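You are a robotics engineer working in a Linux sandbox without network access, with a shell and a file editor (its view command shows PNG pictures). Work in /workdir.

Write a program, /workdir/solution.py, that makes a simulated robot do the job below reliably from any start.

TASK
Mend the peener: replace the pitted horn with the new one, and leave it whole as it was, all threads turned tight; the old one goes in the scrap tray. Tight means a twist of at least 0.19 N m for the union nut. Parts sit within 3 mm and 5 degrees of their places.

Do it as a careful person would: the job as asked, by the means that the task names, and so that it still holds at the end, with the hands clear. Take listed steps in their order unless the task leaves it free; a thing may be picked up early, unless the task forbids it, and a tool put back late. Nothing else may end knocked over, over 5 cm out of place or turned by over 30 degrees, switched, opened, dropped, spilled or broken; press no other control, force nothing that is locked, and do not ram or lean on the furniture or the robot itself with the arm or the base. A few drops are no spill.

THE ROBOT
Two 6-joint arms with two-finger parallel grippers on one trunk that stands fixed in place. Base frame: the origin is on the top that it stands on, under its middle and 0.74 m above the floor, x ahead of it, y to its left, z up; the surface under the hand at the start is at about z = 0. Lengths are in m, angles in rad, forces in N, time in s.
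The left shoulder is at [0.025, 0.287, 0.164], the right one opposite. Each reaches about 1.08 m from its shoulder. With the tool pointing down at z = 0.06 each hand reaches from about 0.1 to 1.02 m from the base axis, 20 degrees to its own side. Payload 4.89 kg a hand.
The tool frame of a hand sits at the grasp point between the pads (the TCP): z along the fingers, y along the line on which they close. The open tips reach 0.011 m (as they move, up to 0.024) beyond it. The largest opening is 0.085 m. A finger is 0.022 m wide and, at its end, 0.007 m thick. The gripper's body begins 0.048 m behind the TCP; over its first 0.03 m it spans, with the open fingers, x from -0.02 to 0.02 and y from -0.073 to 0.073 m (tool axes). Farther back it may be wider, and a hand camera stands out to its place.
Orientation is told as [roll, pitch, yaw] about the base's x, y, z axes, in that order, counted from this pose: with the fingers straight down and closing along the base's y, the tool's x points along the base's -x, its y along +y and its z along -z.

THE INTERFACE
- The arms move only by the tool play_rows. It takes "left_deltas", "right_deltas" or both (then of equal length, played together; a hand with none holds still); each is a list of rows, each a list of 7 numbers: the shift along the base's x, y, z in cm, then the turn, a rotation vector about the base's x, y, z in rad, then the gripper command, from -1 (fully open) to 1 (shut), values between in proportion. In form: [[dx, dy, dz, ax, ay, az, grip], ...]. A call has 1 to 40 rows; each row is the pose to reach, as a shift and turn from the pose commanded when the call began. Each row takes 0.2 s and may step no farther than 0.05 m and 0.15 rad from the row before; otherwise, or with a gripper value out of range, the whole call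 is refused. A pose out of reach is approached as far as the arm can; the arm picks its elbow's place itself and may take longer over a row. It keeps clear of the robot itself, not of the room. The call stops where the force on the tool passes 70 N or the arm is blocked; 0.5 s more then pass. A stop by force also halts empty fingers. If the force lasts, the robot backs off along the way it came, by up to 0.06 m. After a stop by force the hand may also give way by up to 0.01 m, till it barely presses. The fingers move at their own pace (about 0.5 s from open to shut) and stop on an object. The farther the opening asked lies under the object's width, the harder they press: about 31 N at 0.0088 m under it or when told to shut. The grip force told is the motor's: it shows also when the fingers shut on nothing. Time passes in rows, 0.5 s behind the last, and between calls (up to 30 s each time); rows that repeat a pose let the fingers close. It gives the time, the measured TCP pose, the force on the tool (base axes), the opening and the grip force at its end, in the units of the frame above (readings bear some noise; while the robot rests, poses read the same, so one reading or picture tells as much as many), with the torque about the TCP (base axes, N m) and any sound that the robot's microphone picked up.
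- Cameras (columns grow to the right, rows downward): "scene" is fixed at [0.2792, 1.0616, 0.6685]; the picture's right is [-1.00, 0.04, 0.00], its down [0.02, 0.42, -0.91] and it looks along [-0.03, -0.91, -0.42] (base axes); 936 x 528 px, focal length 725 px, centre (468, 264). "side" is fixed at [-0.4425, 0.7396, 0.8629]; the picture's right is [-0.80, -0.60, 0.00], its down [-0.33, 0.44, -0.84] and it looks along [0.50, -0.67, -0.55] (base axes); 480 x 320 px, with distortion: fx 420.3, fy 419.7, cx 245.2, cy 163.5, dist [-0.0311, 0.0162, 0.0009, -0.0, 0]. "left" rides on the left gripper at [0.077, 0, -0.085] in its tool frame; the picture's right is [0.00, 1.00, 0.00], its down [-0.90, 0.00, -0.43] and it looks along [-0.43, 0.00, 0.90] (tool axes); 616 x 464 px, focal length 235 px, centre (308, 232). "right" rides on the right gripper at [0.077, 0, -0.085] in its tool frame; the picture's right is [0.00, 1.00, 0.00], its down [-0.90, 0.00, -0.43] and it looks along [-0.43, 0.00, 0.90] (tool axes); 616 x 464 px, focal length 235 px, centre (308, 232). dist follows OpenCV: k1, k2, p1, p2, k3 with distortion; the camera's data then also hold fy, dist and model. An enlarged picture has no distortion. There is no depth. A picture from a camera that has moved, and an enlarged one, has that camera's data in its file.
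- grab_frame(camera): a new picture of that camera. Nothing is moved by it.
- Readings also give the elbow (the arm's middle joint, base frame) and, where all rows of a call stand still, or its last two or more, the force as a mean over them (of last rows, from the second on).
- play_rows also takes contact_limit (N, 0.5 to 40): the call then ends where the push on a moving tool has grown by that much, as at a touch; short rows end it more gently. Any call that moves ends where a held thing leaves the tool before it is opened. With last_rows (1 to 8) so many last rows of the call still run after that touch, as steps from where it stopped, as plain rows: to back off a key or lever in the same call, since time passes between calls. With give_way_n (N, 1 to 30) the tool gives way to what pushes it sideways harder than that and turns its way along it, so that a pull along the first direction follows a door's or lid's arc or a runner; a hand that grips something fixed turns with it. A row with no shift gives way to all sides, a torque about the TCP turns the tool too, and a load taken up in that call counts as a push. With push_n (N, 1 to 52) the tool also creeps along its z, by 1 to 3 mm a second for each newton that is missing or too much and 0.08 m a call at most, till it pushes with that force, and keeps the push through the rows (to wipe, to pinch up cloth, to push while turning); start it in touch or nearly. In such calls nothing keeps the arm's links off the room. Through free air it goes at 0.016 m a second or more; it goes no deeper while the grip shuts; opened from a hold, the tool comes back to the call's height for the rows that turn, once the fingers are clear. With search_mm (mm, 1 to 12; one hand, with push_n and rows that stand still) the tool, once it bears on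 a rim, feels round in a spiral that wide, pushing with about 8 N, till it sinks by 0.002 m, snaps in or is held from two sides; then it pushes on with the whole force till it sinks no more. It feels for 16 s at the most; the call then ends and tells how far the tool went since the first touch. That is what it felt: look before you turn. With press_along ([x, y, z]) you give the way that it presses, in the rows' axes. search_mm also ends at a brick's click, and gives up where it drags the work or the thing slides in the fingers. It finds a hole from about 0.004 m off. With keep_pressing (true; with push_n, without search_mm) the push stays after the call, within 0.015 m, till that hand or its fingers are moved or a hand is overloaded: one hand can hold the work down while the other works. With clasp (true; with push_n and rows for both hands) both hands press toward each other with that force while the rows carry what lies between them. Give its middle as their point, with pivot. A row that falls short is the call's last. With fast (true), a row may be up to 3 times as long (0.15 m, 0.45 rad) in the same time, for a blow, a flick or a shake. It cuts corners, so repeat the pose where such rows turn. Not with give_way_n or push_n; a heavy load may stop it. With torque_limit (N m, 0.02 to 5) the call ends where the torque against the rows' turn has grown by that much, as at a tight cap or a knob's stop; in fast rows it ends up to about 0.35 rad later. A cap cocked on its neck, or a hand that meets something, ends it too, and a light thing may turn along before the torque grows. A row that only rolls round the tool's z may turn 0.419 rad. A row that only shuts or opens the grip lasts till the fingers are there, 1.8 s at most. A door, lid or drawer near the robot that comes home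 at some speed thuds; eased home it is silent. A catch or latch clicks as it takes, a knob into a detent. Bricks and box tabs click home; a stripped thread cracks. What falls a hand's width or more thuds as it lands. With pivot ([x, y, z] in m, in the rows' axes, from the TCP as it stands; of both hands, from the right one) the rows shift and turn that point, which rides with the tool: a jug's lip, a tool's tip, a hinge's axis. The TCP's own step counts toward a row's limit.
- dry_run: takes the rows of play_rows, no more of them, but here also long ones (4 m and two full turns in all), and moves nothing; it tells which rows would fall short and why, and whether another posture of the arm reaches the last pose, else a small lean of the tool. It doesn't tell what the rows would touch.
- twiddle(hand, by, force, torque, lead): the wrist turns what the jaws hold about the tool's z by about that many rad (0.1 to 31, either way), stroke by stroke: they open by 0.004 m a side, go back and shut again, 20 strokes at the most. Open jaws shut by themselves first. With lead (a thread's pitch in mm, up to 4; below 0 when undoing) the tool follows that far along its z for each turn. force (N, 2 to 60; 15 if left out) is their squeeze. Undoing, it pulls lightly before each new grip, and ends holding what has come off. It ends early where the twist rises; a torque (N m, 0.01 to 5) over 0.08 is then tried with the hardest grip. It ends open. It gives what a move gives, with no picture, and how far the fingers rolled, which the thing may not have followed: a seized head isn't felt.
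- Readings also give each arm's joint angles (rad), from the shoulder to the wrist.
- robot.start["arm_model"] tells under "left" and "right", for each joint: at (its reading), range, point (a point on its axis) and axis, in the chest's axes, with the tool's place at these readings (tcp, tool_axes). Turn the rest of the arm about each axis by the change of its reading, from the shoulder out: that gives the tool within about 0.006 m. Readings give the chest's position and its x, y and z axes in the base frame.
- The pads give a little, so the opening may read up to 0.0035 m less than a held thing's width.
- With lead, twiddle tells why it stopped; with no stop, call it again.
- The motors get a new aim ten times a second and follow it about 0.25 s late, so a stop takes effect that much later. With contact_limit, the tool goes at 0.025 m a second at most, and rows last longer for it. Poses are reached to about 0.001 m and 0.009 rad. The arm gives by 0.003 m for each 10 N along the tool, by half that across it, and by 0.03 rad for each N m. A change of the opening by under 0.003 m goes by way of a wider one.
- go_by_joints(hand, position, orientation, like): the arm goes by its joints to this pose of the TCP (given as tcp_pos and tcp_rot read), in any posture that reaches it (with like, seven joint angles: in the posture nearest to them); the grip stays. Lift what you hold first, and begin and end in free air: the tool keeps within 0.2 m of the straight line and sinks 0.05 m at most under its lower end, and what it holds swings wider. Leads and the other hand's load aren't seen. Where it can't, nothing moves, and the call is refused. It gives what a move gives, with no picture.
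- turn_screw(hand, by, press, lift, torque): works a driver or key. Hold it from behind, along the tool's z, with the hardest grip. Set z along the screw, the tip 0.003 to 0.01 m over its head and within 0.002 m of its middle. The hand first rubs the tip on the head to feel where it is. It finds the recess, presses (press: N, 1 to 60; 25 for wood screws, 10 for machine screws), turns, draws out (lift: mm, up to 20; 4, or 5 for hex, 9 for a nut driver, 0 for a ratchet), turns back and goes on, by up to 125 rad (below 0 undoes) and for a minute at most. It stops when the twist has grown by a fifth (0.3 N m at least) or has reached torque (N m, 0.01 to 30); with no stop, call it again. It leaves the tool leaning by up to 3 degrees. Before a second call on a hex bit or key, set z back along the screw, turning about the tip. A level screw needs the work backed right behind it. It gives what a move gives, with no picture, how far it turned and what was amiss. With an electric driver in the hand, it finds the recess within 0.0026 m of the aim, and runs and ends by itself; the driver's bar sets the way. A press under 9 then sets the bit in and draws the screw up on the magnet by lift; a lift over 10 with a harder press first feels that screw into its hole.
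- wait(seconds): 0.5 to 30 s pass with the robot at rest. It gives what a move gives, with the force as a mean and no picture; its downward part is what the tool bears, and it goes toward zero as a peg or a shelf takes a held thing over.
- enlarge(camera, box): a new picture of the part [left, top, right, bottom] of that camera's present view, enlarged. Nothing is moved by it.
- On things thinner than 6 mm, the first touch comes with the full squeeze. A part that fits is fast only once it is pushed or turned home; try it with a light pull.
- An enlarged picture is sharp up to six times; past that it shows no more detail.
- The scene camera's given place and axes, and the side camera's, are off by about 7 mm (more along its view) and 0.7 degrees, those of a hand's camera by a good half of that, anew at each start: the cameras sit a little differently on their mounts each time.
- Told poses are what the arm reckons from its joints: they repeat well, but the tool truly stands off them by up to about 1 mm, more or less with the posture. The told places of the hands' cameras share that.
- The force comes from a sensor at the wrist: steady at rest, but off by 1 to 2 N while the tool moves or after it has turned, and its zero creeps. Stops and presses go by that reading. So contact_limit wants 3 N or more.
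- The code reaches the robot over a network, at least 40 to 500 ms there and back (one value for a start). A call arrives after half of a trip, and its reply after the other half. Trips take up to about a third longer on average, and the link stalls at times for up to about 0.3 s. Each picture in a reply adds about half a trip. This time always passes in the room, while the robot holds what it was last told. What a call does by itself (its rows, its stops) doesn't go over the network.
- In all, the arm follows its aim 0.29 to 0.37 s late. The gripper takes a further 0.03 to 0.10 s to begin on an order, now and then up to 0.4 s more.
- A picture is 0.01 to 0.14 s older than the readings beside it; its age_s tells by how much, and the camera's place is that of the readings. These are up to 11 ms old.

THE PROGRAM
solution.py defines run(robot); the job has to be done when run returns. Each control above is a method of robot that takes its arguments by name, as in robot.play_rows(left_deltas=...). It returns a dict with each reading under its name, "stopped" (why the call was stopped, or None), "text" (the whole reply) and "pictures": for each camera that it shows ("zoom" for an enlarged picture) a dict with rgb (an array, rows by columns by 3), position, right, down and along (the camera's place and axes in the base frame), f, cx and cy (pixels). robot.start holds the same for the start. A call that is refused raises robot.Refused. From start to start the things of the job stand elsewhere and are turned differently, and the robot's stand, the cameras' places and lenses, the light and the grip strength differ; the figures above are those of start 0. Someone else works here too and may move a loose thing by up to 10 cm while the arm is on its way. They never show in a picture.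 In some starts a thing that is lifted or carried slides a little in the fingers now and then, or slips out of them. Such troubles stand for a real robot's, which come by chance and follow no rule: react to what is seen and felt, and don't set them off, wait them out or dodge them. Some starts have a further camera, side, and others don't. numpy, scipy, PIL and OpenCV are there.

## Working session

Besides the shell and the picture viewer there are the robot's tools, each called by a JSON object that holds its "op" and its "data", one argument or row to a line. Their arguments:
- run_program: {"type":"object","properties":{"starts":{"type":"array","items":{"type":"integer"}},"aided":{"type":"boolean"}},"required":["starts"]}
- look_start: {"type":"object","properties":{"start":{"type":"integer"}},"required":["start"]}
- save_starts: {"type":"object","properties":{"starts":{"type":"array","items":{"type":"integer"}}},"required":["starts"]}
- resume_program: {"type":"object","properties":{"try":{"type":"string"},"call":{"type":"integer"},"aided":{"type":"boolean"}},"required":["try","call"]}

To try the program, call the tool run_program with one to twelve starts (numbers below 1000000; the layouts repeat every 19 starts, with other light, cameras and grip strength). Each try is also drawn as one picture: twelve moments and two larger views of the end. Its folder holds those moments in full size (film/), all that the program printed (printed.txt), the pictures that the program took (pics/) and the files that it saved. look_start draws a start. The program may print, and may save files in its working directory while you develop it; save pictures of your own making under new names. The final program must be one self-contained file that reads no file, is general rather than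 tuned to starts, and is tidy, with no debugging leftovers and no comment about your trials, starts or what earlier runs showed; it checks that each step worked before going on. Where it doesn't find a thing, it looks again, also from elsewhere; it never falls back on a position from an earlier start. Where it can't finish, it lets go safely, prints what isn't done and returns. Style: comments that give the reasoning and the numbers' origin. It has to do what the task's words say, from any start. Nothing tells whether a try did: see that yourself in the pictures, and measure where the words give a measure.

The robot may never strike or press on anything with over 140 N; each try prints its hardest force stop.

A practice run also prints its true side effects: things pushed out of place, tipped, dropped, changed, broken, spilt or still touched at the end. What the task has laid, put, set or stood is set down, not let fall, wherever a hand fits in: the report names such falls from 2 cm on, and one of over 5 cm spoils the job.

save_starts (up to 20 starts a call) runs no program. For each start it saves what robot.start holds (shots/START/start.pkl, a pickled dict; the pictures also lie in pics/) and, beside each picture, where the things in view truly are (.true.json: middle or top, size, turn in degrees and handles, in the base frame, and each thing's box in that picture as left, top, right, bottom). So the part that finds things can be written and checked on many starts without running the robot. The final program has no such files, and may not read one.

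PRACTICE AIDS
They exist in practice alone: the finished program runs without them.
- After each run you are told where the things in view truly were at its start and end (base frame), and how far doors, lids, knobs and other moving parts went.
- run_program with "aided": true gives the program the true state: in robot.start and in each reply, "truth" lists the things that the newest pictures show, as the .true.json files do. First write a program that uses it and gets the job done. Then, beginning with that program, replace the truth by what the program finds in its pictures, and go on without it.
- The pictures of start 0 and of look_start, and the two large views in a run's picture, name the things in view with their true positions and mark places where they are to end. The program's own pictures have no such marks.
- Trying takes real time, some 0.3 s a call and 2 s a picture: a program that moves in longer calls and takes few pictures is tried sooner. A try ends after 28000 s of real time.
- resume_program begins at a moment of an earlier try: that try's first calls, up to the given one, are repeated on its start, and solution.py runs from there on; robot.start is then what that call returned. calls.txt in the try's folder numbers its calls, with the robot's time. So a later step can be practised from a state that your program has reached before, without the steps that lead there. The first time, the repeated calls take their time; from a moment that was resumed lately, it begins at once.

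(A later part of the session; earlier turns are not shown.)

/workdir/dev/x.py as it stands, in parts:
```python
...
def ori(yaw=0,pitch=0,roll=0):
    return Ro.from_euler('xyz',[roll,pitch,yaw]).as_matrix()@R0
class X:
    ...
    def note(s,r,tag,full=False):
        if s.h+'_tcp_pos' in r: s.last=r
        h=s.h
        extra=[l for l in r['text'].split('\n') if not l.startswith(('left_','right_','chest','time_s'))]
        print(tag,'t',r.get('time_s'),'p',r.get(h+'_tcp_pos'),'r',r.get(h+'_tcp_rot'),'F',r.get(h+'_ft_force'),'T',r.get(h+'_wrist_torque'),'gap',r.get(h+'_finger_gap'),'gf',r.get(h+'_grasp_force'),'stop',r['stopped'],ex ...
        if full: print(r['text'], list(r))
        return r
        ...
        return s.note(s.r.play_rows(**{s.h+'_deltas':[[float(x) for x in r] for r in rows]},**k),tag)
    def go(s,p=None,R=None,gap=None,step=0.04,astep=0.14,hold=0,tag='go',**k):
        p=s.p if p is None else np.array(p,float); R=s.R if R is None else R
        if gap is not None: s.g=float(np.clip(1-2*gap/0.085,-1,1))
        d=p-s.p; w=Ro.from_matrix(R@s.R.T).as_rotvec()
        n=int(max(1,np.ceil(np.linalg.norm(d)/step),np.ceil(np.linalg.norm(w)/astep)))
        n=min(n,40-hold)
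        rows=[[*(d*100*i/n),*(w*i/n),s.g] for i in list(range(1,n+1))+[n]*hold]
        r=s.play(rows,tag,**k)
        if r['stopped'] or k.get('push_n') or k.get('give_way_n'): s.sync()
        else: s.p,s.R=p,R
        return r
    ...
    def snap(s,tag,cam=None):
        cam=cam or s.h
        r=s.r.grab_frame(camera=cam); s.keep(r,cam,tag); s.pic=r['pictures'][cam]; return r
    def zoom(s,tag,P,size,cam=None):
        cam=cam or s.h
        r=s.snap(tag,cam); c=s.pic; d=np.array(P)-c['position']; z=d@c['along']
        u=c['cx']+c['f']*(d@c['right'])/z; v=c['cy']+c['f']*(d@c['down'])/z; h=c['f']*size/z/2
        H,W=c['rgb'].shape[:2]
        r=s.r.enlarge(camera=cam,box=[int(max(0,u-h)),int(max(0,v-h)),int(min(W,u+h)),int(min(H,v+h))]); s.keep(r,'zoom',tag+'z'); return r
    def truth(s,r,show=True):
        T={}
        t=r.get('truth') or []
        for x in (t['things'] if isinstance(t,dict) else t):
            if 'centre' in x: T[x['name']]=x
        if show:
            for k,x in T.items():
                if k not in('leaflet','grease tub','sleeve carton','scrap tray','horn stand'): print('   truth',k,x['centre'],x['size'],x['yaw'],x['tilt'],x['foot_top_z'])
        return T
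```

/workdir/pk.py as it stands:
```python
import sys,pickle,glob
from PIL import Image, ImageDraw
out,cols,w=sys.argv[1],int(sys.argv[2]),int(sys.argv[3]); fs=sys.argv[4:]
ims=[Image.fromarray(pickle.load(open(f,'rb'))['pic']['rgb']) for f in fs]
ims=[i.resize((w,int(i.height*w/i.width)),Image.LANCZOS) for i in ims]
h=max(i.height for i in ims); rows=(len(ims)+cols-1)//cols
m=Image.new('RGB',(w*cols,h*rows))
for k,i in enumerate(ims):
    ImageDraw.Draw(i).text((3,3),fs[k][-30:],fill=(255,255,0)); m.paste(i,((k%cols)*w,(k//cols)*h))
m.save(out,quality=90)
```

{"op": "resume_program", "data": {
  "try": "003_start15",
  "call": 24,
  "aided": true
}}

```text
start 15: the program ran to its end; ended at 279 s after 9 calls; force stops 0; side effects: none; picture: runs/004_start15/film.png
truly, at the start (base frame, m): horn middle [0.223, 0.124, 0.028], turned -79.0 degrees; shot chamber middle [0.275, 0.0, 0.121], turned -90.0 degrees; union nut middle [0.275, 0.0, 0.092], turned -90.0 degrees; scrap tray top [0.345, -0.22, 0.004], turned -90.0 degrees; horn stand middle [0.335, 0.2, 0.015], turned -90.0 degrees; leaflet middle [0.536, -0.063, 0.133], turned -93.0 degrees; grease tub middle [0.645, -0.61, 0.045], turned -105.0 degrees; sleeve carton middle [0.64, 0.58, 0.03], turned -83.0 degrees
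truly, at the end (base frame, m): horn middle [0.223, 0.124, 0.028], turned -79.0 degrees; shot chamber middle [0.275, 0.0, 0.121], turned -90.0 degrees; union nut middle [0.275, 0.0, 0.098], turned -171.0 degrees; scrap tray top [0.345, -0.22, 0.004], turned -90.0 degrees; horn stand middle [0.335, 0.2, 0.015], turned -90.0 degrees; scrap tray middle [0.345, -0.22, 0.014], turned -90.0 degrees; leaflet middle [0.536, -0.063, 0.133], turned -93.0 degrees; grease tub middle [0.645, -0.61, 0.045], turned -105.0 degrees
tw t 152.3 p [0.2748, 0.0, 0.1143] r [-0.002, -0.014, 1.745] F [2.4, -1.2, -3.9] T [0.07, 0.35, -0.08] gap 0.0706 gf 0.1 stop None ['fingers rolled: -12.566', 'strokes: 5'] []
   truth horn [0.223, 0.124, 0.028] [0.024, 0.024, 0.055] -79.0 0 [0.0, 0.055]
   truth shot chamber [0.275, 0.0, 0.121] [0.034, 0.034, 0.042] -90.0 0 [0.1, 0.142]
   truth union nut [0.275, 0.0, 0.097] [0.047, 0.047, 0.039] -168.0 0 [0.078, 0.117]
tw t 220.8 p [0.2747, 0.0003, 0.1183] r [-0.002, -0.021, 1.745] F [2.6, -1.5, -3.9] T [0.11, 0.38, -0.06] gap 0.0706 gf 0.0 stop None ['fingers rolled: -12.566', 'strokes: 5'] []
   truth horn [0.223, 0.124, 0.028] [0.024, 0.024, 0.055] -79.0 0 [0.0, 0.055]
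   truth shot chamber [0.275, 0.0, 0.121] [0.034, 0.034, 0.042] -90.0 0 [0.1, 0.142]
   truth union nut [0.275, 0.0, 0.098] [0.047, 0.047, 0.039] -168.0 0 [0.078, 0.117]
tw t 278.8 p [0.2749, 0.0, 0.1207] r [0.011, 0.014, -0.925] F [-1.5, 1.0, 2.0] T [-0.12, -0.25, -0.01] gap 0.0698 gf 0.0 stop it turns too hard, or the strokes slip, at about 0.95 N m ['fingers rolled: -3.176', 'strokes: 6', 'stopped: it turns too hard, or the strokes slip, at about 0.95 N m'] []
   truth horn [0.223, 0.124, 0.028] [0.024, 0.024, 0.055] -79.0 0 [0.0, 0.055]
   truth shot chamber [0.275, 0.0, 0.121] [0.034, 0.034, 0.042] -90.0 0 [0.1, 0.142]
   truth union nut [0.275, 0.0, 0.098] [0.047, 0.047, 0.039] -171.0 0 [0.078, 0.117]
```

```bash
cd /workdir/runs/004_start15; cat calls.txt; python3 ../../pk.py ../../v/a.jpg 2 800 l01* l03* l05*
```

```text
1 2.8 s play_rows
2 3.0 s grab_frame
3 6.2 s play_rows
4 7.6 s play_rows
5 7.8 s grab_frame
6 8.1 s enlarge
7 8.3 s grab_frame
8 8.6 s enlarge
9 10.1 s play_rows
10 11.7 s play_rows
11 11.8 s grab_frame
12 12.1 s enlarge
13 15.4 s play_rows
14 15.6 s grab_frame
15 15.8 s enlarge
16 19.1 s play_rows
17 19.2 s grab_frame
18 19.5 s enlarge
19 22.8 s play_rows
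20 23.0 s grab_frame
21 23.2 s enlarge
22 24.6 s play_rows
23 24.7 s grab_frame
24 88.7 s twiddle
25 152.3 s twiddle
26 152.5 s grab_frame
27 152.7 s enlarge
28 220.8 s twiddle
29 221.0 s grab_frame
30 221.3 s enlarge
31 278.8 s twiddle
32 278.9 s grab_frame
33 279.2 s enlarge
```

View /workdir/v/a.jpg

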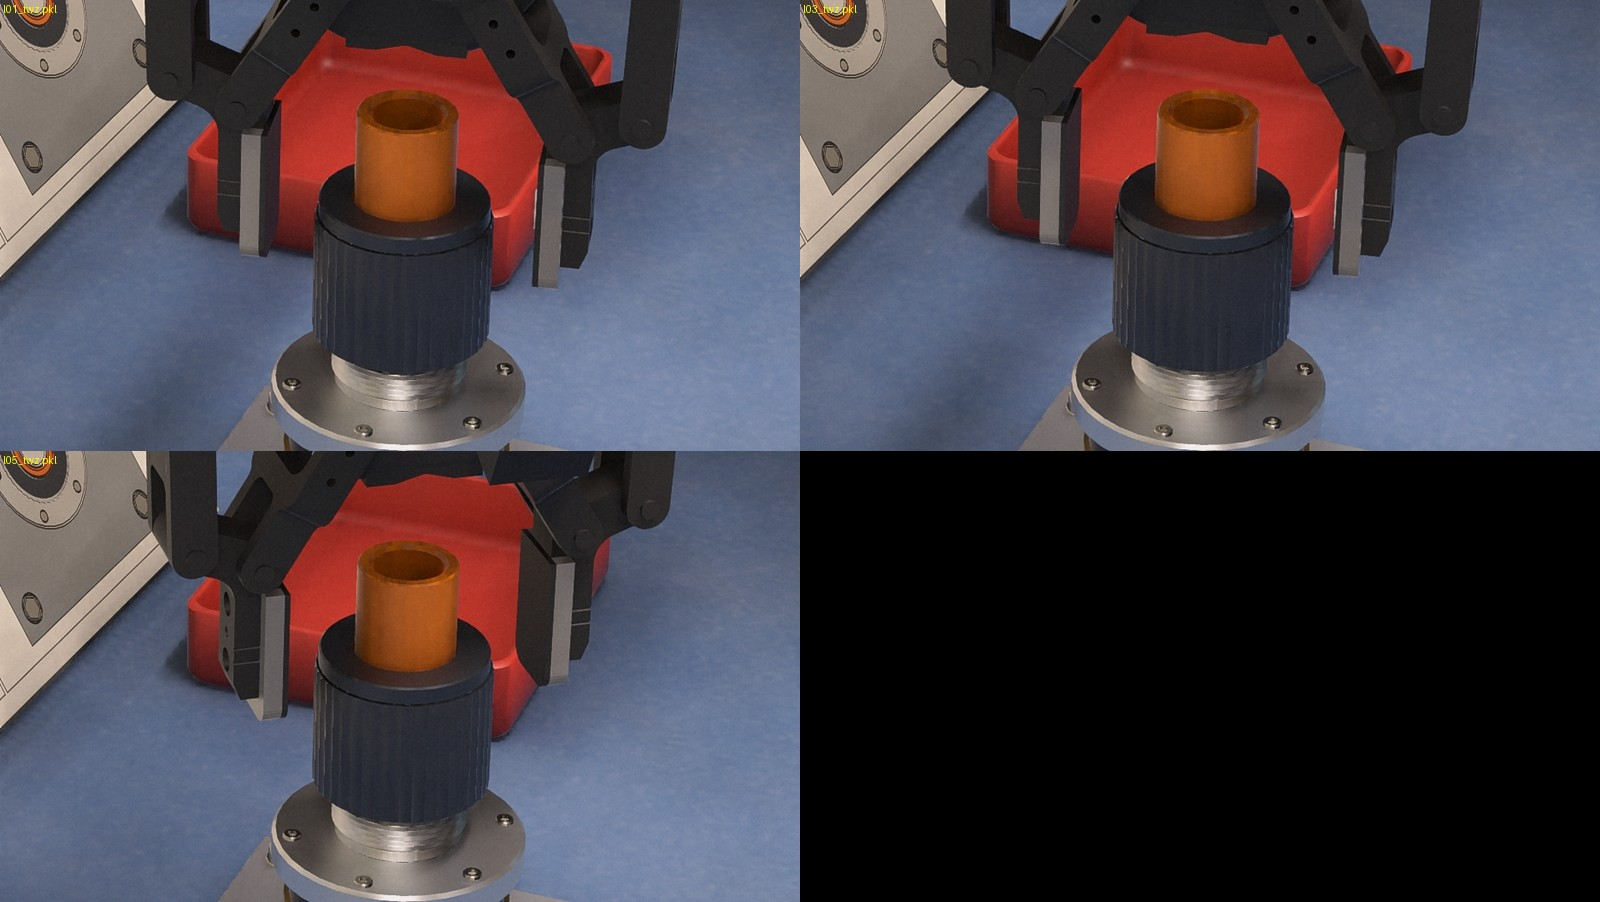

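```bash
cd /workdir; cat dev/x.py - > solution.py <<'E'
def run(robot):
    a=X(robot,'left')
    P=np.array([0.275,0,0])
    z=0.112
    a.go([P[0],P[1],z],ori(-2.0),gap=0.065,astep=0.3)
    a.go(gap=0.0)
    y=-2.0
    for i in range(5):
        F0=np.array(a.last['left_ft_force'])
        r=a.go([P[0],P[1],z+0.003],hold=2,tag='pull')
        a.truth(a.snap('p'))
        if r['left_ft_force'][2]-F0[2]>-2.5:
            z+=0.003; break
        a.go([P[0],P[1],z],tag='back')
        y+=0.8; z+=0.0015*0.8/6.283
        a.go([P[0],P[1],z],ori(y),astep=0.14,tag='turn')
    for i in range(4):
        z+=0.005
        r=a.go([P[0],P[1],z],contact_limit=10,tag='lift')
        if r['stopped']: break
    a.truth(a.zoom('tw',[P[0],P[1],0.1],0.12,'scene'))
E
```

```text
(no output)
```

{"op": "resume_program", "data": {
  "try": "004_start15",
  "call": 25,
  "aided": true
}}

```text
start 15: the program ran to its end; ended at 176 s after 25 calls; force stops 0; side effects: union is still touched; picture: runs/005_start15/film.png
truly, at the start (base frame, m): horn middle [0.223, 0.124, 0.028], turned -79.0 degrees; shot chamber middle [0.275, 0.0, 0.121], turned -90.0 degrees; union nut middle [0.275, 0.0, 0.092], turned -90.0 degrees; scrap tray top [0.345, -0.22, 0.004], turned -90.0 degrees; horn stand middle [0.335, 0.2, 0.015], turned -90.0 degrees; leaflet middle [0.536, -0.063, 0.133], turned -93.0 degrees; grease tub middle [0.645, -0.61, 0.045], turned -105.0 degrees; sleeve carton middle [0.64, 0.58, 0.03], turned -83.0 degrees
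truly, at the end (base frame, m): horn middle [0.223, 0.124, 0.028], turned -79.0 degrees; shot chamber middle [0.275, 0.0, 0.121], turned -90.0 degrees; union nut middle [0.275, 0.0, 0.097], turned -168.0 degrees; scrap tray top [0.345, -0.22, 0.004], turned -90.0 degrees; horn stand middle [0.335, 0.2, 0.015], turned -90.0 degrees; scrap tray middle [0.345, -0.22, 0.014], turned -90.0 degrees; leaflet middle [0.536, -0.063, 0.133], turned -93.0 degrees; grease tub middle [0.645, -0.61, 0.045], turned -105.0 degrees
mber [0.275, 0.0, 0.121] [0.034, 0.034, 0.042] -90.0 0 [0.1, 0.142]
   truth union nut [0.275, 0.0, 0.097] [0.047, 0.047, 0.039] -167.0 0 [0.078, 0.117]
back t 169.2 p [0.2754, 0.0001, 0.1148] r [0.007, -0.01, 2.26] F [-4.6, -7.6, -1.7] T [0.02, 0.67, -0.03] gap 0.0468 gf 41.2 stop None ["left joints allow a turn about the tool's z of: [6.109, 0.0]"] []
turn t 170.2 p [0.2754, 0.0001, 0.1148] r [0.009, -0.01, 2.26] F [-6.5, -12.7, -2.8] T [-0.08, 0.69, -0.05] gap 0.0468 gf 41.8 stop None ['left hand out of reach, approached as far as the arm can: row 1 (row 1: joint 6 at its end (1 is at the shoulder); short by 0.001 m and 0.122 rad)', "left joints allow a turn about the tool's z of: [6.109, 0.0]"] []
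pull t 171.6 p [0.2754, 0.0002, 0.1147] r [0.01, -0.009, 2.26] F [-5.5, -15.1, -9.8] T [-0.21, 0.73, -0.04] gap 0.0468 gf 41.3 stop None ["left joints allow a turn about the tool's z of: [6.109, 0.0]"] []
   truth horn [0.223, 0.124, 0.028] [0.024, 0.024, 0.055] -79.0 0 [0.0, 0.055]
   truth shot chamber [0.275, 0.0, 0.121] [0.034, 0.034, 0.042] -90.0 0 [0.1, 0.142]
   truth union nut [0.275, 0.0, 0.097] [0.047, 0.047, 0.039] -168.0 0 [0.078, 0.117]
back t 172.9 p [0.2753, 0.0002, 0.1147] r [0.012, -0.009, 2.26] F [-7.6, -13.4, -2.8] T [0.18, 0.26, -0.08] gap 0.0468 gf 41.8 stop None ["left joints allow a turn about the tool's z of: [6.109, 0.0]"] []
turn t 173.8 p [0.2753, 0.0003, 0.1147] r [0.016, -0.009, 2.265] F [-10.5, -15.0, -2.9] T [0.23, 0.26, -0.09] gap 0.0468 gf 41.6 stop None ['left hand out of reach, approached as far as the arm can: row 1 (row 1: joint 6 at its end (1 is at the shoulder); short by 0.001 m and 0.122 rad)', "left joints allow a turn about the tool's z of: [6.109, 0.0]"] []
lift t 175.0 p [0.2753, 0.0003, 0.1147] r [0.016, -0.007, 2.265] F [-1.2, -1.0, 0.2] T [-0.06, 0.02, 0.01] gap 0.0468 gf 41.5 stop stopped in row 1 (left hand): the force on the tool changed by as much as was asked; the commanded pose now lies on the row's line, as far along as the tool got ["left joints allow a turn about the tool's z of: [6.109, 0.0]", "stopped in row 1 (left hand): the force on the tool changed by as much as was asked; the commanded pose now lies on the row's line, as far along as the tool got"] []
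   truth horn [0.223, 0.124, 0.028] [0.024, 0.024, 0.055] -79.0 0 [0.0, 0.055]
   truth shot chamber [0.275, 0.0, 0.121] [0.034, 0.034, 0.042] -90.0 0 [0.1, 0.142]
   truth union nut [0.275, 0.0, 0.097] [0.047, 0.047, 0.039] -168.0 0 [0.078, 0.117]
```

```bash
cd /workdir; cat runs/005*/printed.txt | sed 's/\["left joints allow[^"]*"\]//' | grep -v "truth horn"
```

```text
go t 153.5 p [0.2758, 0.0004, 0.1142] r [-0.002, -0.014, 2.25] F [2.8, -1.1, -4.3] T [0.02, 0.44, -0.08] gap 0.0651 gf 0.1 stop None ['left hand out of reach, approached as far as the arm can: row 2 (row 2: joint 6 at its end (1 is at the shoulder); short by 0.001 m and 0.052 rad)', "left joints allow a turn about the tool's z of: [6.109, 0.0]"] []
go t 155.3 p [0.2753, -0.0002, 0.1149] r [0.002, -0.014, 2.248] F [2.5, -0.5, -1.9] T [0.0, 0.47, -0.08] gap 0.0468 gf 41.6 stop None  []
pull t 156.7 p [0.2753, -0.0001, 0.1149] r [0.002, -0.012, 2.248] F [5.0, -5.9, -10.5] T [0.04, 0.41, -0.07] gap 0.0468 gf 41.7 stop None  []
   truth shot chamber [0.275, 0.0, 0.121] [0.034, 0.034, 0.042] -90.0 0 [0.1, 0.142]
   truth union nut [0.275, 0.0, 0.097] [0.047, 0.047, 0.039] -168.0 0 [0.078, 0.117]
back t 158.1 p [0.2753, -0.0001, 0.1149] r [0.002, -0.012, 2.248] F [2.3, -0.9, -1.7] T [0.04, 0.45, -0.06] gap 0.0468 gf 41.3 stop None  []
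turn t 159.1 p [0.2753, -0.0001, 0.1149] r [0.002, -0.012, 2.255] F [0.7, -5.4, -2.4] T [0.03, 0.42, -0.12] gap 0.0468 gf 41.4 stop None ['left hand out of reach, approached as far as the arm can: row 1 (row 1: joint 6 at its end (1 is at the shoulder); short by 0.001 m and 0.122 rad)', "left joints allow a turn about the tool's z of: [6.109, 0.0]"] []
pull t 160.5 p [0.2753, -0.0001, 0.1149] r [0.002, -0.012, 2.255] F [2.0, -7.3, -10.4] T [0.0, 0.34, -0.1] gap 0.0468 gf 41.8 stop None  []
   truth shot chamber [0.275, 0.0, 0.121] [0.034, 0.034, 0.042] -90.0 0 [0.1, 0.142]
   truth union nut [0.275, 0.0, 0.097] [0.047, 0.047, 0.039] -167.0 0 [0.078, 0.117]
back t 161.7 p [0.2753, -0.0001, 0.1149] r [0.002, -0.012, 2.255] F [0.5, -5.7, -2.6] T [0.07, 0.37, -0.09] gap 0.0468 gf 41.7 stop None  []
turn t 162.7 p [0.2753, -0.0001, 0.1149] r [0.002, -0.01, 2.255] F [-2.7, -6.9, -2.3] T [0.07, 0.34, -0.09] gap 0.0468 gf 41.9 stop None ['left hand out of reach, approached as far as the arm can: row 1 (row 1: joint 6 at its end (1 is at the shoulder); short by 0.001 m and 0.122 rad)', "left joints allow a turn about the tool's z of: [6.109, 0.0]"] []
pull t 164.1 p [0.2753, -0.0001, 0.1149] r [0.0, -0.01, 2.255] F [-1.0, -9.0, -10.5] T [-0.03, 0.4, -0.07] gap 0.0468 gf 41.3 stop None  []
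   truth shot chamber [0.275, 0.0, 0.121] [0.034, 0.034, 0.042] -90.0 0 [0.1, 0.142]
   truth union nut [0.275, 0.0, 0.097] [0.047, 0.047, 0.039] -167.0 0 [0.078, 0.117]
back t 165.3 p [0.2753, -0.0001, 0.1149] r [0.002, -0.01, 2.257] F [-1.7, -6.7, -1.5] T [0.06, 0.62, -0.03] gap 0.0468 gf 41.7 stop None  []
turn t 166.5 p [0.2753, -0.0, 0.1149] r [0.004, -0.011, 2.255] F [-6.3, -9.1, -2.2] T [0.17, 0.24, -0.12] gap 0.0468 gf 41.7 stop None ['left hand out of reach, approached as far as the arm can: row 1 (row 1: joint 6 at its end (1 is at the shoulder); short by 0.001 m and 0.122 rad)', "left joints allow a turn about the tool's z of: [6.109, 0.0]"] []
pull t 167.9 p [0.2754, -0.0, 0.1149] r [0.005, -0.011, 2.26] F [-4.9, -12.2, -10.2] T [0.15, 0.26, -0.09] gap 0.0468 gf 41.2 stop None  []
   truth shot chamber [0.275, 0.0, 0.121] [0.034, 0.034, 0.042] -90.0 0 [0.1, 0.142]
   truth union nut [0.275, 0.0, 0.097] [0.047, 0.047, 0.039] -167.0 0 [0.078, 0.117]
back t 169.2 p [0.2754, 0.0001, 0.1148] r [0.007, -0.01, 2.26] F [-4.6, -7.6, -1.7] T [0.02, 0.67, -0.03] gap 0.0468 gf 41.2 stop None  []
turn t 170.2 p [0.2754, 0.0001, 0.1148] r [0.009, -0.01, 2.26] F [-6.5, -12.7, -2.8] T [-0.08, 0.69, -0.05] gap 0.0468 gf 41.8 stop None ['left hand out of reach, approached as far as the arm can: row 1 (row 1: joint 6 at its end (1 is at the shoulder); short by 0.001 m and 0.122 rad)', "left joints allow a turn about the tool's z of: [6.109, 0.0]"] []
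pull t 171.6 p [0.2754, 0.0002, 0.1147] r [0.01, -0.009, 2.26] F [-5.5, -15.1, -9.8] T [-0.21, 0.73, -0.04] gap 0.0468 gf 41.3 stop None  []
   truth shot chamber [0.275, 0.0, 0.121] [0.034, 0.034, 0.042] -90.0 0 [0.1, 0.142]
   truth union nut [0.275, 0.0, 0.097] [0.047, 0.047, 0.039] -168.0 0 [0.078, 0.117]
back t 172.9 p [0.2753, 0.0002, 0.1147] r [0.012, -0.009, 2.26] F [-7.6, -13.4, -2.8] T [0.18, 0.26, -0.08] gap 0.0468 gf 41.8 stop None  []
turn t 173.8 p [0.2753, 0.0003, 0.1147] r [0.016, -0.009, 2.265] F [-10.5, -15.0, -2.9] T [0.23, 0.26, -0.09] gap 0.0468 gf 41.6 stop None ['left hand out of reach, approached as far as the arm can: row 1 (row 1: joint 6 at its end (1 is at the shoulder); short by 0.001 m and 0.122 rad)', "left joints allow a turn about the tool's z of: [6.109, 0.0]"] []
lift t 175.0 p [0.2753, 0.0003, 0.1147] r [0.016, -0.007, 2.265] F [-1.2, -1.0, 0.2] T [-0.06, 0.02, 0.01] gap 0.0468 gf 41.5 stop stopped in row 1 (left hand): the force on the tool changed by as much as was asked; the commanded pose now lies on the row's line, as far along as the tool got ["left joints allow a turn about the tool's z of: [6.109, 0.0]", "stopped in row 1 (left hand): the force on the tool changed by as much as was asked; the commanded pose now lies on the row's line, as far along as the tool got"] []
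   truth shot chamber [0.275, 0.0, 0.121] [0.034, 0.034, 0.042] -90.0 0 [0.1, 0.142]
   truth union nut [0.275, 0.0, 0.097] [0.047, 0.047, 0.039] -168.0 0 [0.078, 0.117]
```

```bash
cd /workdir; python3 - <<'E'
s=open('dev/x.py').read()
s=s.replace("if not l.startswith(('left_','right_','chest','time_s'))]","if not l.startswith(('left_','right_','chest','time_s','left joints','right joints','stopped'))]")
s=s.replace(",list(r.get('pictures',{})))",")")
s=s.replace("hold=0,tag='go',**k):","hold=0,tag='go',dyaw=None,**k):")
s=s.replace("        n=int(max(1,","        if dyaw is not None: w=np.array([0,0,dyaw]); R=Ro.from_rotvec(w).as_matrix()@s.R\n        n=int(max(1,")
s=s.replace("""            for k,x in T.items():
                if k not in('leaflet','grease tub','sleeve carton','scrap tray','horn stand'): print('   truth',k,x['centre'],x['size'],x['yaw'],x['tilt'],x['foot_top_z'])""","""            print('   truth',' | '.join(f"{k} {x['centre'][:2]} z{x['foot_top_z']} y{x['yaw']} t{x['tilt']}" + (str(x['size']) if 'sleeve' in k else '') for k,x in T.items() if k not in('leaflet','grease tub','sleeve carton','scrap tray','horn stand')))""")
open('dev/x.py','w').write(s)
E
cat dev/x.py - > solution.py <<'E'
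def run(robot):
    a=X(robot,'left')
    P=np.array([0.275,0,0])
    z=0.112
    a.go([P[0],P[1],z],ori(1.7),gap=0.065)
    a.go(dyaw=-4.2,astep=0.41)
    a.go(gap=0.0)
    for i in range(6):
        F0=np.array(a.last['left_ft_force'])
        r=a.go([P[0],P[1],z+0.003],hold=0,tag='pull')
        a.truth(a.snap('p'))
        if r['left_ft_force'][2]-F0[2]>-2.5:
            z+=0.003; break
        a.go([P[0],P[1],z],tag='back')
        z+=0.0015*0.7/6.283
        a.go([P[0],P[1],z],dyaw=0.7,astep=0.14,tag='turn')
    for i in range(4):
        z+=0.005
        r=a.go([P[0],P[1],z],contact_limit=10,tag='lift')
        if r['stopped']: break
    a.truth(a.zoom('tw',[P[0],P[1],0.1],0.12,'scene'))
E
```

```text
(no output)
```

{"op": "resume_program", "data": {
  "try": "004_start15",
  "call": 25,
  "aided": true
}}

```text
start 15: the program ran to its end; ended at 177 s after 23 calls; force stops 0; side effects: union is still touched; picture: runs/006_start15/film.png
truly, at the start (base frame, m): horn middle [0.223, 0.124, 0.028], turned -79.0 degrees; shot chamber middle [0.275, 0.0, 0.121], turned -90.0 degrees; union nut middle [0.275, 0.0, 0.092], turned -90.0 degrees; scrap tray top [0.345, -0.22, 0.004], turned -90.0 degrees; horn stand middle [0.335, 0.2, 0.015], turned -90.0 degrees; leaflet middle [0.536, -0.063, 0.133], turned -93.0 degrees; grease tub middle [0.645, -0.61, 0.045], turned -105.0 degrees; sleeve carton middle [0.64, 0.58, 0.03], turned -83.0 degrees
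truly, at the end (base frame, m): horn middle [0.223, 0.124, 0.028], turned -79.0 degrees; guide sleeve middle [0.275, 0.0, 0.089], turned -90.0 degrees; shot chamber middle [0.275, 0.0, 0.121], turned -90.0 degrees; union nut middle [0.275, 0.0, 0.121], turned -48.0 degrees; scrap tray top [0.345, -0.22, 0.004], turned -90.0 degrees; horn stand middle [0.335, 0.2, 0.015], turned -90.0 degrees; scrap tray middle [0.345, -0.22, 0.014], turned -90.0 degrees; leaflet middle [0.536, -0.063, 0.133], turned -93.0 degrees; grease tub middle [0.645, -0.61, 0.045], turned -105.0 degrees
, 0.117] y-168.0 t0
back t 161.1 p [0.2745, 0.0002, 0.1123] r [0.003, -0.004, -2.496] F [-4.9, 6.4, 5.0] T [-0.2, -0.48, 0.05] gap 0.0468 gf 41.2 stop None []
turn t 162.8 p [0.2747, 0.0001, 0.1124] r [0.003, -0.001, -1.799] F [-2.3, 1.7, 4.2] T [-0.11, -0.38, -0.06] gap 0.0468 gf 41.2 stop None []
pull t 163.8 p [0.2747, 0.0001, 0.1124] r [0.003, -0.001, -1.799] F [-1.3, 0.4, -4.5] T [-0.16, -0.41, -0.02] gap 0.0468 gf 41.5 stop None []
   truth horn [0.223, 0.124] z[0.0, 0.055] y-79.0 t0 | shot chamber [0.275, 0.0] z[0.1, 0.142] y-90.0 t0 | union nut [0.275, 0.0] z[0.078, 0.117] y-128.0 t0
back t 165.1 p [0.2747, 0.0001, 0.1124] r [0.003, -0.001, -1.799] F [-3.1, 2.1, 3.9] T [-0.09, -0.39, 0.0] gap 0.0468 gf 41.7 stop None []
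turn t 167.2 p [0.2748, 0.0, 0.1126] r [0.003, 0.0, -1.098] F [-1.8, 1.4, 3.2] T [-0.14, -0.29, 0.01] gap 0.0468 gf 40.9 stop None []
pull t 168.2 p [0.2747, 0.0001, 0.115] r [0.003, 0.0, -1.1] F [-1.7, 1.0, 0.3] T [-0.1, -0.29, 0.01] gap 0.0468 gf 41.2 stop None []
   truth horn [0.223, 0.124] z[0.0, 0.055] y-79.0 t0 | shot chamber [0.275, 0.0] z[0.1, 0.142] y-90.0 t0 | union nut [0.275, 0.0] z[0.08, 0.12] y-88.0 t0
back t 169.4 p [0.2748, 0.0002, 0.1126] r [0.003, 0.0, -1.1] F [-2.0, 1.5, 3.8] T [-0.1, -0.25, 0.01] gap 0.0468 gf 41.0 stop None []
turn t 171.3 p [0.2748, 0.0001, 0.1126] r [0.005, 0.0, -0.396] F [-0.3, 0.8, 1.4] T [-0.1, -0.08, -0.05] gap 0.0468 gf 41.4 stop None []
pull t 172.3 p [0.2746, -0.0001, 0.115] r [0.005, 0.0, -0.398] F [-0.6, 1.1, -1.0] T [-0.13, -0.08, -0.02] gap 0.0468 gf 41.1 stop None []
   truth horn [0.223, 0.124] z[0.0, 0.055] y-79.0 t0 | shot chamber [0.275, 0.0] z[0.1, 0.142] y-90.0 t0 | union nut [0.275, 0.0] z[0.08, 0.12] y-48.0 t0
lift t 173.6 p [0.2747, 0.0001, 0.1203] r [0.005, 0.0, -0.398] F [0.0, -0.4, -2.6] T [0.04, -0.02, -0.04] gap 0.0468 gf 41.5 stop None []
lift t 174.6 p [0.2748, -0.0, 0.1254] r [0.005, 0.0, -0.398] F [-0.3, -0.1, -2.0] T [0.02, -0.03, 0.02] gap 0.0468 gf 41.0 stop None []
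lift t 175.6 p [0.2748, 0.0002, 0.1308] r [0.005, 0.0, -0.398] F [0.4, 0.2, -2.1] T [-0.02, 0.06, -0.02] gap 0.0468 gf 41.9 stop None []
lift t 176.6 p [0.2746, 0.0004, 0.1352] r [0.005, 0.0, -0.398] F [-0.3, -0.1, -1.9] T [0.01, -0.03, 0.02] gap 0.0468 gf 41.7 stop None []
   truth horn [0.223, 0.124] z[0.0, 0.055] y-79.0 t0 | guide sleeve [0.275, 0.0] z[0.078, 0.1] y-90.0 t0[0.034, 0.034, 0.022] | shot chamber [0.275, 0.0] z[0.1, 0.142] y-90.0 t0 | union nut [0.275, 0.0] z[0.101, 0.14] y-48.0 t0
```

```bash
cd /workdir; cat runs/006*/printed.txt
```

```text
go t 153.9 p [0.2746, 0.0001, 0.1123] r [-0.002, 0.001, 1.698] F [2.8, -1.0, -3.6] T [0.02, 0.41, -0.09] gap 0.0651 gf 0.1 stop None []
go t 156.9 p [0.2747, 0.0, 0.1121] r [-0.005, -0.002, -2.498] F [-2.6, 2.1, 4.8] T [-0.2, -0.42, 0.02] gap 0.0651 gf 0.1 stop None []
go t 158.8 p [0.2745, 0.0002, 0.1123] r [0.003, -0.004, -2.496] F [-2.8, 2.5, 4.9] T [-0.2, -0.43, 0.05] gap 0.0468 gf 41.7 stop None []
pull t 159.8 p [0.2745, 0.0002, 0.1123] r [0.003, -0.004, -2.496] F [-2.4, 2.0, -1.0] T [-0.29, -0.47, 0.05] gap 0.0468 gf 41.7 stop None []
   truth horn [0.223, 0.124] z[0.0, 0.055] y-79.0 t0 | shot chamber [0.275, 0.0] z[0.1, 0.142] y-90.0 t0 | union nut [0.275, 0.0] z[0.078, 0.117] y-168.0 t0
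back t 161.1 p [0.2745, 0.0002, 0.1123] r [0.003, -0.004, -2.496] F [-4.9, 6.4, 5.0] T [-0.2, -0.48, 0.05] gap 0.0468 gf 41.2 stop None []
turn t 162.8 p [0.2747, 0.0001, 0.1124] r [0.003, -0.001, -1.799] F [-2.3, 1.7, 4.2] T [-0.11, -0.38, -0.06] gap 0.0468 gf 41.2 stop None []
pull t 163.8 p [0.2747, 0.0001, 0.1124] r [0.003, -0.001, -1.799] F [-1.3, 0.4, -4.5] T [-0.16, -0.41, -0.02] gap 0.0468 gf 41.5 stop None []
   truth horn [0.223, 0.124] z[0.0, 0.055] y-79.0 t0 | shot chamber [0.275, 0.0] z[0.1, 0.142] y-90.0 t0 | union nut [0.275, 0.0] z[0.078, 0.117] y-128.0 t0
back t 165.1 p [0.2747, 0.0001, 0.1124] r [0.003, -0.001, -1.799] F [-3.1, 2.1, 3.9] T [-0.09, -0.39, 0.0] gap 0.0468 gf 41.7 stop None []
turn t 167.2 p [0.2748, 0.0, 0.1126] r [0.003, 0.0, -1.098] F [-1.8, 1.4, 3.2] T [-0.14, -0.29, 0.01] gap 0.0468 gf 40.9 stop None []
pull t 168.2 p [0.2747, 0.0001, 0.115] r [0.003, 0.0, -1.1] F [-1.7, 1.0, 0.3] T [-0.1, -0.29, 0.01] gap 0.0468 gf 41.2 stop None []
   truth horn [0.223, 0.124] z[0.0, 0.055] y-79.0 t0 | shot chamber [0.275, 0.0] z[0.1, 0.142] y-90.0 t0 | union nut [0.275, 0.0] z[0.08, 0.12] y-88.0 t0
back t 169.4 p [0.2748, 0.0002, 0.1126] r [0.003, 0.0, -1.1] F [-2.0, 1.5, 3.8] T [-0.1, -0.25, 0.01] gap 0.0468 gf 41.0 stop None []
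turn t 171.3 p [0.2748, 0.0001, 0.1126] r [0.005, 0.0, -0.396] F [-0.3, 0.8, 1.4] T [-0.1, -0.08, -0.05] gap 0.0468 gf 41.4 stop None []
pull t 172.3 p [0.2746, -0.0001, 0.115] r [0.005, 0.0, -0.398] F [-0.6, 1.1, -1.0] T [-0.13, -0.08, -0.02] gap 0.0468 gf 41.1 stop None []
   truth horn [0.223, 0.124] z[0.0, 0.055] y-79.0 t0 | shot chamber [0.275, 0.0] z[0.1, 0.142] y-90.0 t0 | union nut [0.275, 0.0] z[0.08, 0.12] y-48.0 t0
lift t 173.6 p [0.2747, 0.0001, 0.1203] r [0.005, 0.0, -0.398] F [0.0, -0.4, -2.6] T [0.04, -0.02, -0.04] gap 0.0468 gf 41.5 stop None []
lift t 174.6 p [0.2748, -0.0, 0.1254] r [0.005, 0.0, -0.398] F [-0.3, -0.1, -2.0] T [0.02, -0.03, 0.02] gap 0.0468 gf 41.0 stop None []
lift t 175.6 p [0.2748, 0.0002, 0.1308] r [0.005, 0.0, -0.398] F [0.4, 0.2, -2.1] T [-0.02, 0.06, -0.02] gap 0.0468 gf 41.9 stop None []
lift t 176.6 p [0.2746, 0.0004, 0.1352] r [0.005, 0.0, -0.398] F [-0.3, -0.1, -1.9] T [0.01, -0.03, 0.02] gap 0.0468 gf 41.7 stop None []
   truth horn [0.223, 0.124] z[0.0, 0.055] y-79.0 t0 | guide sleeve [0.275, 0.0] z[0.078, 0.1] y-90.0 t0[0.034, 0.034, 0.022] | shot chamber [0.275, 0.0] z[0.1, 0.142] y-90.0 t0 | union nut [0.275, 0.0] z[0.101, 0.14] y-48.0 t0
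```

```bash
cd /workdir; tail -3 runs/006*/calls.txt; cat dev/x.py - > solution.py <<'E'
def run(robot):
    a=X(robot,'left')
    P=np.array([0.275,0,0]); 
    def park(name,xy,below):
        a.go([*P[:2],0.20],step=0.02); a.go(R=ori(0))
        a.truth(a.zoom(name+'_hand',a.p-[0,0,0.012],0.09)); a.zoom(name+'_left',[*P[:2],0.1],0.09); a.zoom(name+'_S',[*P[:2],0.135],0.16,'scene')
        a.go([*xy,0.20]); a.go([*xy,below+0.006]); a.go([*xy,below-0.004],step=0.002,contact_limit=4,tag='touch')
        a.go(gap=0.07); a.go([*xy,0.10]); a.truth(a.zoom(name+'_parked',[*xy,0.02],0.08)); a.go([*xy,0.2]); a.go([*P[:2],0.2])
    park('nut',(0.15,-0.12),0.0345)
    a.go([*P[:2],0.138]); a.go(gap=0,tag='grip'); a.go([*P[:2],0.143],contact_limit=10,tag='pull')
    park('cham',(0.25,-0.13),0.038)
    a.go([*P[:2],0.106]); a.go(gap=0,tag='grip'); a.go([*P[:2],0.111],contact_limit=10,tag='pull')
    park('slee',(0.15,0.02),0.028)
    a.go([*P[:2],0.124]); a.go(gap=0,tag='grip'); r=a.go([*P[:2],0.129],contact_limit=10,tag='pull')
    a.truth(a.zoom('horn_hand',a.p-[0,0,0.025],0.09))
    if not r['stopped']:
        a.go([*P[:2],0.16],step=0.01)
        a.truth(a.zoom('horn_hand',a.p-[0,0,0.04],0.09));a.zoom('horn_S',[*P[:2],0.11],0.12,'scene')
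E
```

```text
46 176.6 s play_rows
47 176.7 s grab_frame
48 177.0 s enlarge
```

{"op": "resume_program", "data": {
  "try": "006_start15",
  "call": 46,
  "aided": true
}}

```text
start 15: the program ran to its end; ended at 238 s after 67 calls; force stops 0; side effects: horn worn is still touched; picture: runs/007_start15/film.png
truly, at the start (base frame, m): horn middle [0.223, 0.124, 0.028], turned -79.0 degrees; shot chamber middle [0.275, 0.0, 0.121], turned -90.0 degrees; union nut middle [0.275, 0.0, 0.092], turned -90.0 degrees; scrap tray top [0.345, -0.22, 0.004], turned -90.0 degrees; horn stand middle [0.335, 0.2, 0.015], turned -90.0 degrees; leaflet middle [0.536, -0.063, 0.133], turned -93.0 degrees; grease tub middle [0.645, -0.61, 0.045], turned -105.0 degrees; sleeve carton middle [0.64, 0.58, 0.03], turned -83.0 degrees
truly, at the end (base frame, m): horn middle [0.223, 0.124, 0.028], turned -79.0 degrees; guide sleeve middle [0.15, 0.019, 0.011], turned -90.0 degrees; shot chamber middle [0.25, -0.13, 0.021], turned -89.0 degrees; union nut middle [0.15, -0.121, 0.02], turned -25.0 degrees; pitted horn middle [0.275, 0.0, 0.129], turned -90.0 degrees; scrap tray top [0.345, -0.22, 0.004], turned -90.0 degrees; horn stand middle [0.335, 0.2, 0.015], turned -90.0 degrees; leaflet middle [0.536, -0.063, 0.133], turned -93.0 degrees; scrap tray middle [0.345, -0.22, 0.014], turned -90.0 degrees; grease tub middle [0.645, -0.61, 0.045], turned -105.0 degrees
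0] z[0.065, 0.12] y-90.0 t0
go t 221.3 p [0.1498, 0.02, 0.2003] r [0.0, 0.0, -0.004] F [0.4, -0.4, -0.9] T [0.07, 0.04, 0.01] gap 0.0343 gf 42.1 stop None []
go t 223.2 p [0.1499, 0.0194, 0.0345] r [0.0, 0.0, -0.004] F [-0.6, 0.0, 0.1] T [0.0, -0.11, 0.01] gap 0.0343 gf 42.0 stop None []
touch t 225.0 p [0.15, 0.0195, 0.0282] r [0.002, 0.002, -0.004] F [0.2, -0.2, 0.6] T [0.03, 0.01, -0.02] gap 0.0343 gf 41.6 stop stopped in row 6 (left hand): the force on the tool changed by as much as was asked; the commanded pose now lies on the row's line, as far along as the tool got []
go t 226.5 p [0.15, 0.0195, 0.0282] r [0.002, 0.002, -0.004] F [0.1, -0.2, -0.1] T [0.03, -0.01, 0.0] gap 0.0698 gf 0.0 stop None []
go t 227.7 p [0.1496, 0.0201, 0.0998] r [0.0, 0.0, -0.004] F [-0.1, -0.1, -1.1] T [0.02, 0.0, -0.02] gap 0.0698 gf 0.2 stop None []
   truth horn [0.223, 0.124] z[0.0, 0.055] y-79.0 t0 | guide sleeve [0.15, 0.019] z[0.0, 0.022] y-90.0 t0[0.034, 0.034, 0.022] | shot chamber [0.25, -0.13] z[0.0, 0.042] y-89.0 t0 | union nut [0.15, -0.121] z[0.0, 0.039] y-25.0 t0 | pitted horn [0.275, 0.0] z[0.065, 0.12] y-90.0 t0
go t 229.5 p [0.1496, 0.02, 0.2004] r [0.0, 0.0, -0.004] F [0.3, 0.0, -1.2] T [0.02, 0.05, -0.03] gap 0.0698 gf 0.0 stop None []
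go t 231.1 p [0.2748, 0.0001, 0.2001] r [0.002, 0.003, -0.004] F [-0.3, -0.4, -0.7] T [0.04, -0.03, -0.02] gap 0.0698 gf 0.1 stop None []
go t 232.3 p [0.2752, 0.0002, 0.1241] r [0.002, 0.002, -0.004] F [0.6, -0.1, 0.1] T [0.04, 0.06, 0.01] gap 0.0698 gf 0.0 stop None []
grip t 233.7 p [0.2752, 0.0, 0.1241] r [0.002, 0.002, -0.004] F [0.2, 0.0, 0.1] T [0.02, 0.03, 0.0] gap 0.0179 gf 41.7 stop None []
pull t 234.7 p [0.275, 0.0002, 0.1289] r [0.002, 0.002, -0.004] F [-0.1, 0.1, -1.4] T [-0.03, 0.0, -0.03] gap 0.0179 gf 42.1 stop None []
   truth horn [0.223, 0.124] z[0.0, 0.055] y-79.0 t0 | guide sleeve [0.15, 0.019] z[0.0, 0.022] y-90.0 t0[0.034, 0.034, 0.022] | shot chamber [0.25, -0.13] z[0.0, 0.042] y-89.0 t0 | union nut [0.15, -0.121] z[0.0, 0.039] y-25.0 t0 | pitted horn [0.275, 0.0] z[0.07, 0.125] y-90.0 t0
go t 236.8 p [0.275, 0.0001, 0.1606] r [0.0, 0.002, -0.004] F [-0.1, 0.0, -1.5] T [0.0, 0.0, -0.03] gap 0.0179 gf 41.6 stop None []
   truth horn [0.223, 0.124] z[0.0, 0.055] y-79.0 t0 | guide sleeve [0.15, 0.019] z[0.0, 0.022] y-90.0 t0[0.034, 0.034, 0.022] | shot chamber [0.25, -0.13] z[0.0, 0.042] y-89.0 t0 | union nut [0.15, -0.121] z[0.0, 0.039] y-25.0 t0 | pitted horn [0.275, 0.0] z[0.101, 0.156] y-90.0 t0
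```

```bash
cd /workdir; grep -v '^go' runs/007*/printed.txt; cd runs/007*; python3 ../../pk.py ../../v/a.jpg 4 490 l*z.pkl
```

```text
   truth horn [0.223, 0.124] z[0.0, 0.055] y-79.0 t0 | guide sleeve [0.275, 0.0] z[0.078, 0.1] y-90.0 t0[0.034, 0.034, 0.022] | shot chamber [0.275, 0.0] z[0.1, 0.142] y-90.0 t0 | union nut [0.275, -0.001] z[0.165, 0.205] y-25.0 t1
touch t 186.3 p [0.15, -0.1203, 0.035] r [-0.005, 0.002, -0.004] F [0.0, 0.0, -2.0] T [0.02, 0.01, -0.01] gap 0.0468 gf 41.8 stop stopped in row 5 (left hand): the force on the tool changed by as much as was asked; the commanded pose now lies on the row's line, as far along as the tool got []
   truth horn [0.223, 0.124] z[0.0, 0.055] y-79.0 t0 | guide sleeve [0.275, 0.0] z[0.078, 0.1] y-90.0 t0[0.034, 0.034, 0.022] | shot chamber [0.275, 0.0] z[0.1, 0.142] y-90.0 t0 | union nut [0.15, -0.121] z[0.0, 0.039] y-25.0 t0
grip t 195.1 p [0.2755, -0.0001, 0.138] r [-0.005, 0.002, -0.003] F [-0.2, 0.1, 0.2] T [0.0, -0.01, -0.01] gap 0.0265 gf 41.9 stop None []
pull t 196.1 p [0.2755, 0.0, 0.143] r [-0.005, 0.002, -0.003] F [0.4, -0.1, -0.6] T [0.01, 0.03, -0.02] gap 0.0265 gf 41.4 stop None []
   truth horn [0.223, 0.124] z[0.0, 0.055] y-79.0 t0 | guide sleeve [0.275, 0.0] z[0.078, 0.1] y-90.0 t0[0.034, 0.034, 0.022] | shot chamber [0.275, 0.0] z[0.162, 0.204] y-89.0 t0 | union nut [0.15, -0.121] z[0.0, 0.039] y-25.0 t0 | pitted horn [0.275, 0.0] z[0.065, 0.12] y-90.0 t0
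touch t 204.9 p [0.2507, -0.1294, 0.038] r [0.0, 0.0, 0.005] F [0.2, 0.1, 0.4] T [-0.07, -0.03, 0.02] gap 0.0265 gf 42.0 stop stopped in row 5 (left hand): the force on the tool changed by as much as was asked; the commanded pose now lies on the row's line, as far along as the tool got []
   truth horn [0.223, 0.124] z[0.0, 0.055] y-79.0 t0 | guide sleeve [0.275, 0.0] z[0.078, 0.1] y-90.0 t0[0.034, 0.034, 0.022] | shot chamber [0.25, -0.13] z[0.0, 0.042] y-89.0 t0 | union nut [0.15, -0.121] z[0.0, 0.039] y-25.0 t0 | pitted horn [0.275, 0.0] z[0.065, 0.12] y-90.0 t0
grip t 214.4 p [0.2751, 0.0001, 0.1062] r [0.0, 0.002, 0.005] F [0.1, 0.4, -0.1] T [-0.07, 0.03, -0.01] gap 0.0343 gf 41.7 stop None []
pull t 215.4 p [0.2751, -0.0001, 0.1114] r [0.0, 0.002, 0.005] F [0.0, -0.4, -0.8] T [0.04, -0.04, 0.0] gap 0.0343 gf 41.8 stop None []
   truth horn [0.223, 0.124] z[0.0, 0.055] y-79.0 t0 | guide sleeve [0.275, 0.0] z[0.172, 0.194] y-90.0 t0[0.034, 0.034, 0.022] | shot chamber [0.25, -0.13] z[0.0, 0.042] y-89.0 t0 | union nut [0.15, -0.121] z[0.0, 0.039] y-25.0 t0 | pitted horn [0.275, 0.0] z[0.065, 0.12] y-90.0 t0
touch t 225.0 p [0.15, 0.0195, 0.0282] r [0.002, 0.002, -0.004] F [0.2, -0.2, 0.6] T [0.03, 0.01, -0.02] gap 0.0343 gf 41.6 stop stopped in row 6 (left hand): the force on the tool changed by as much as was asked; the commanded pose now lies on the row's line, as far along as the tool got []
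   truth horn [0.223, 0.124] z[0.0, 0.055] y-79.0 t0 | guide sleeve [0.15, 0.019] z[0.0, 0.022] y-90.0 t0[0.034, 0.034, 0.022] | shot chamber [0.25, -0.13] z[0.0, 0.042] y-89.0 t0 | union nut [0.15, -0.121] z[0.0, 0.039] y-25.0 t0 | pitted horn [0.275, 0.0] z[0.065, 0.12] y-90.0 t0
grip t 233.7 p [0.2752, 0.0, 0.1241] r [0.002, 0.002, -0.004] F [0.2, 0.0, 0.1] T [0.02, 0.03, 0.0] gap 0.0179 gf 41.7 stop None []
pull t 234.7 p [0.275, 0.0002, 0.1289] r [0.002, 0.002, -0.004] F [-0.1, 0.1, -1.4] T [-0.03, 0.0, -0.03] gap 0.0179 gf 42.1 stop None []
   truth horn [0.223, 0.124] z[0.0, 0.055] y-79.0 t0 | guide sleeve [0.15, 0.019] z[0.0, 0.022] y-90.0 t0[0.034, 0.034, 0.022] | shot chamber [0.25, -0.13] z[0.0, 0.042] y-89.0 t0 | union nut [0.15, -0.121] z[0.0, 0.039] y-25.0 t0 | pitted horn [0.275, 0.0] z[0.07, 0.125] y-90.0 t0
   truth horn [0.223, 0.124] z[0.0, 0.055] y-79.0 t0 | guide sleeve [0.15, 0.019] z[0.0, 0.022] y-90.0 t0[0.034, 0.034, 0.022] | shot chamber [0.25, -0.13] z[0.0, 0.042] y-89.0 t0 | union nut [0.15, -0.121] z[0.0, 0.039] y-25.0 t0 | pitted horn [0.275, 0.0] z[0.101, 0.156] y-90.0 t0
```

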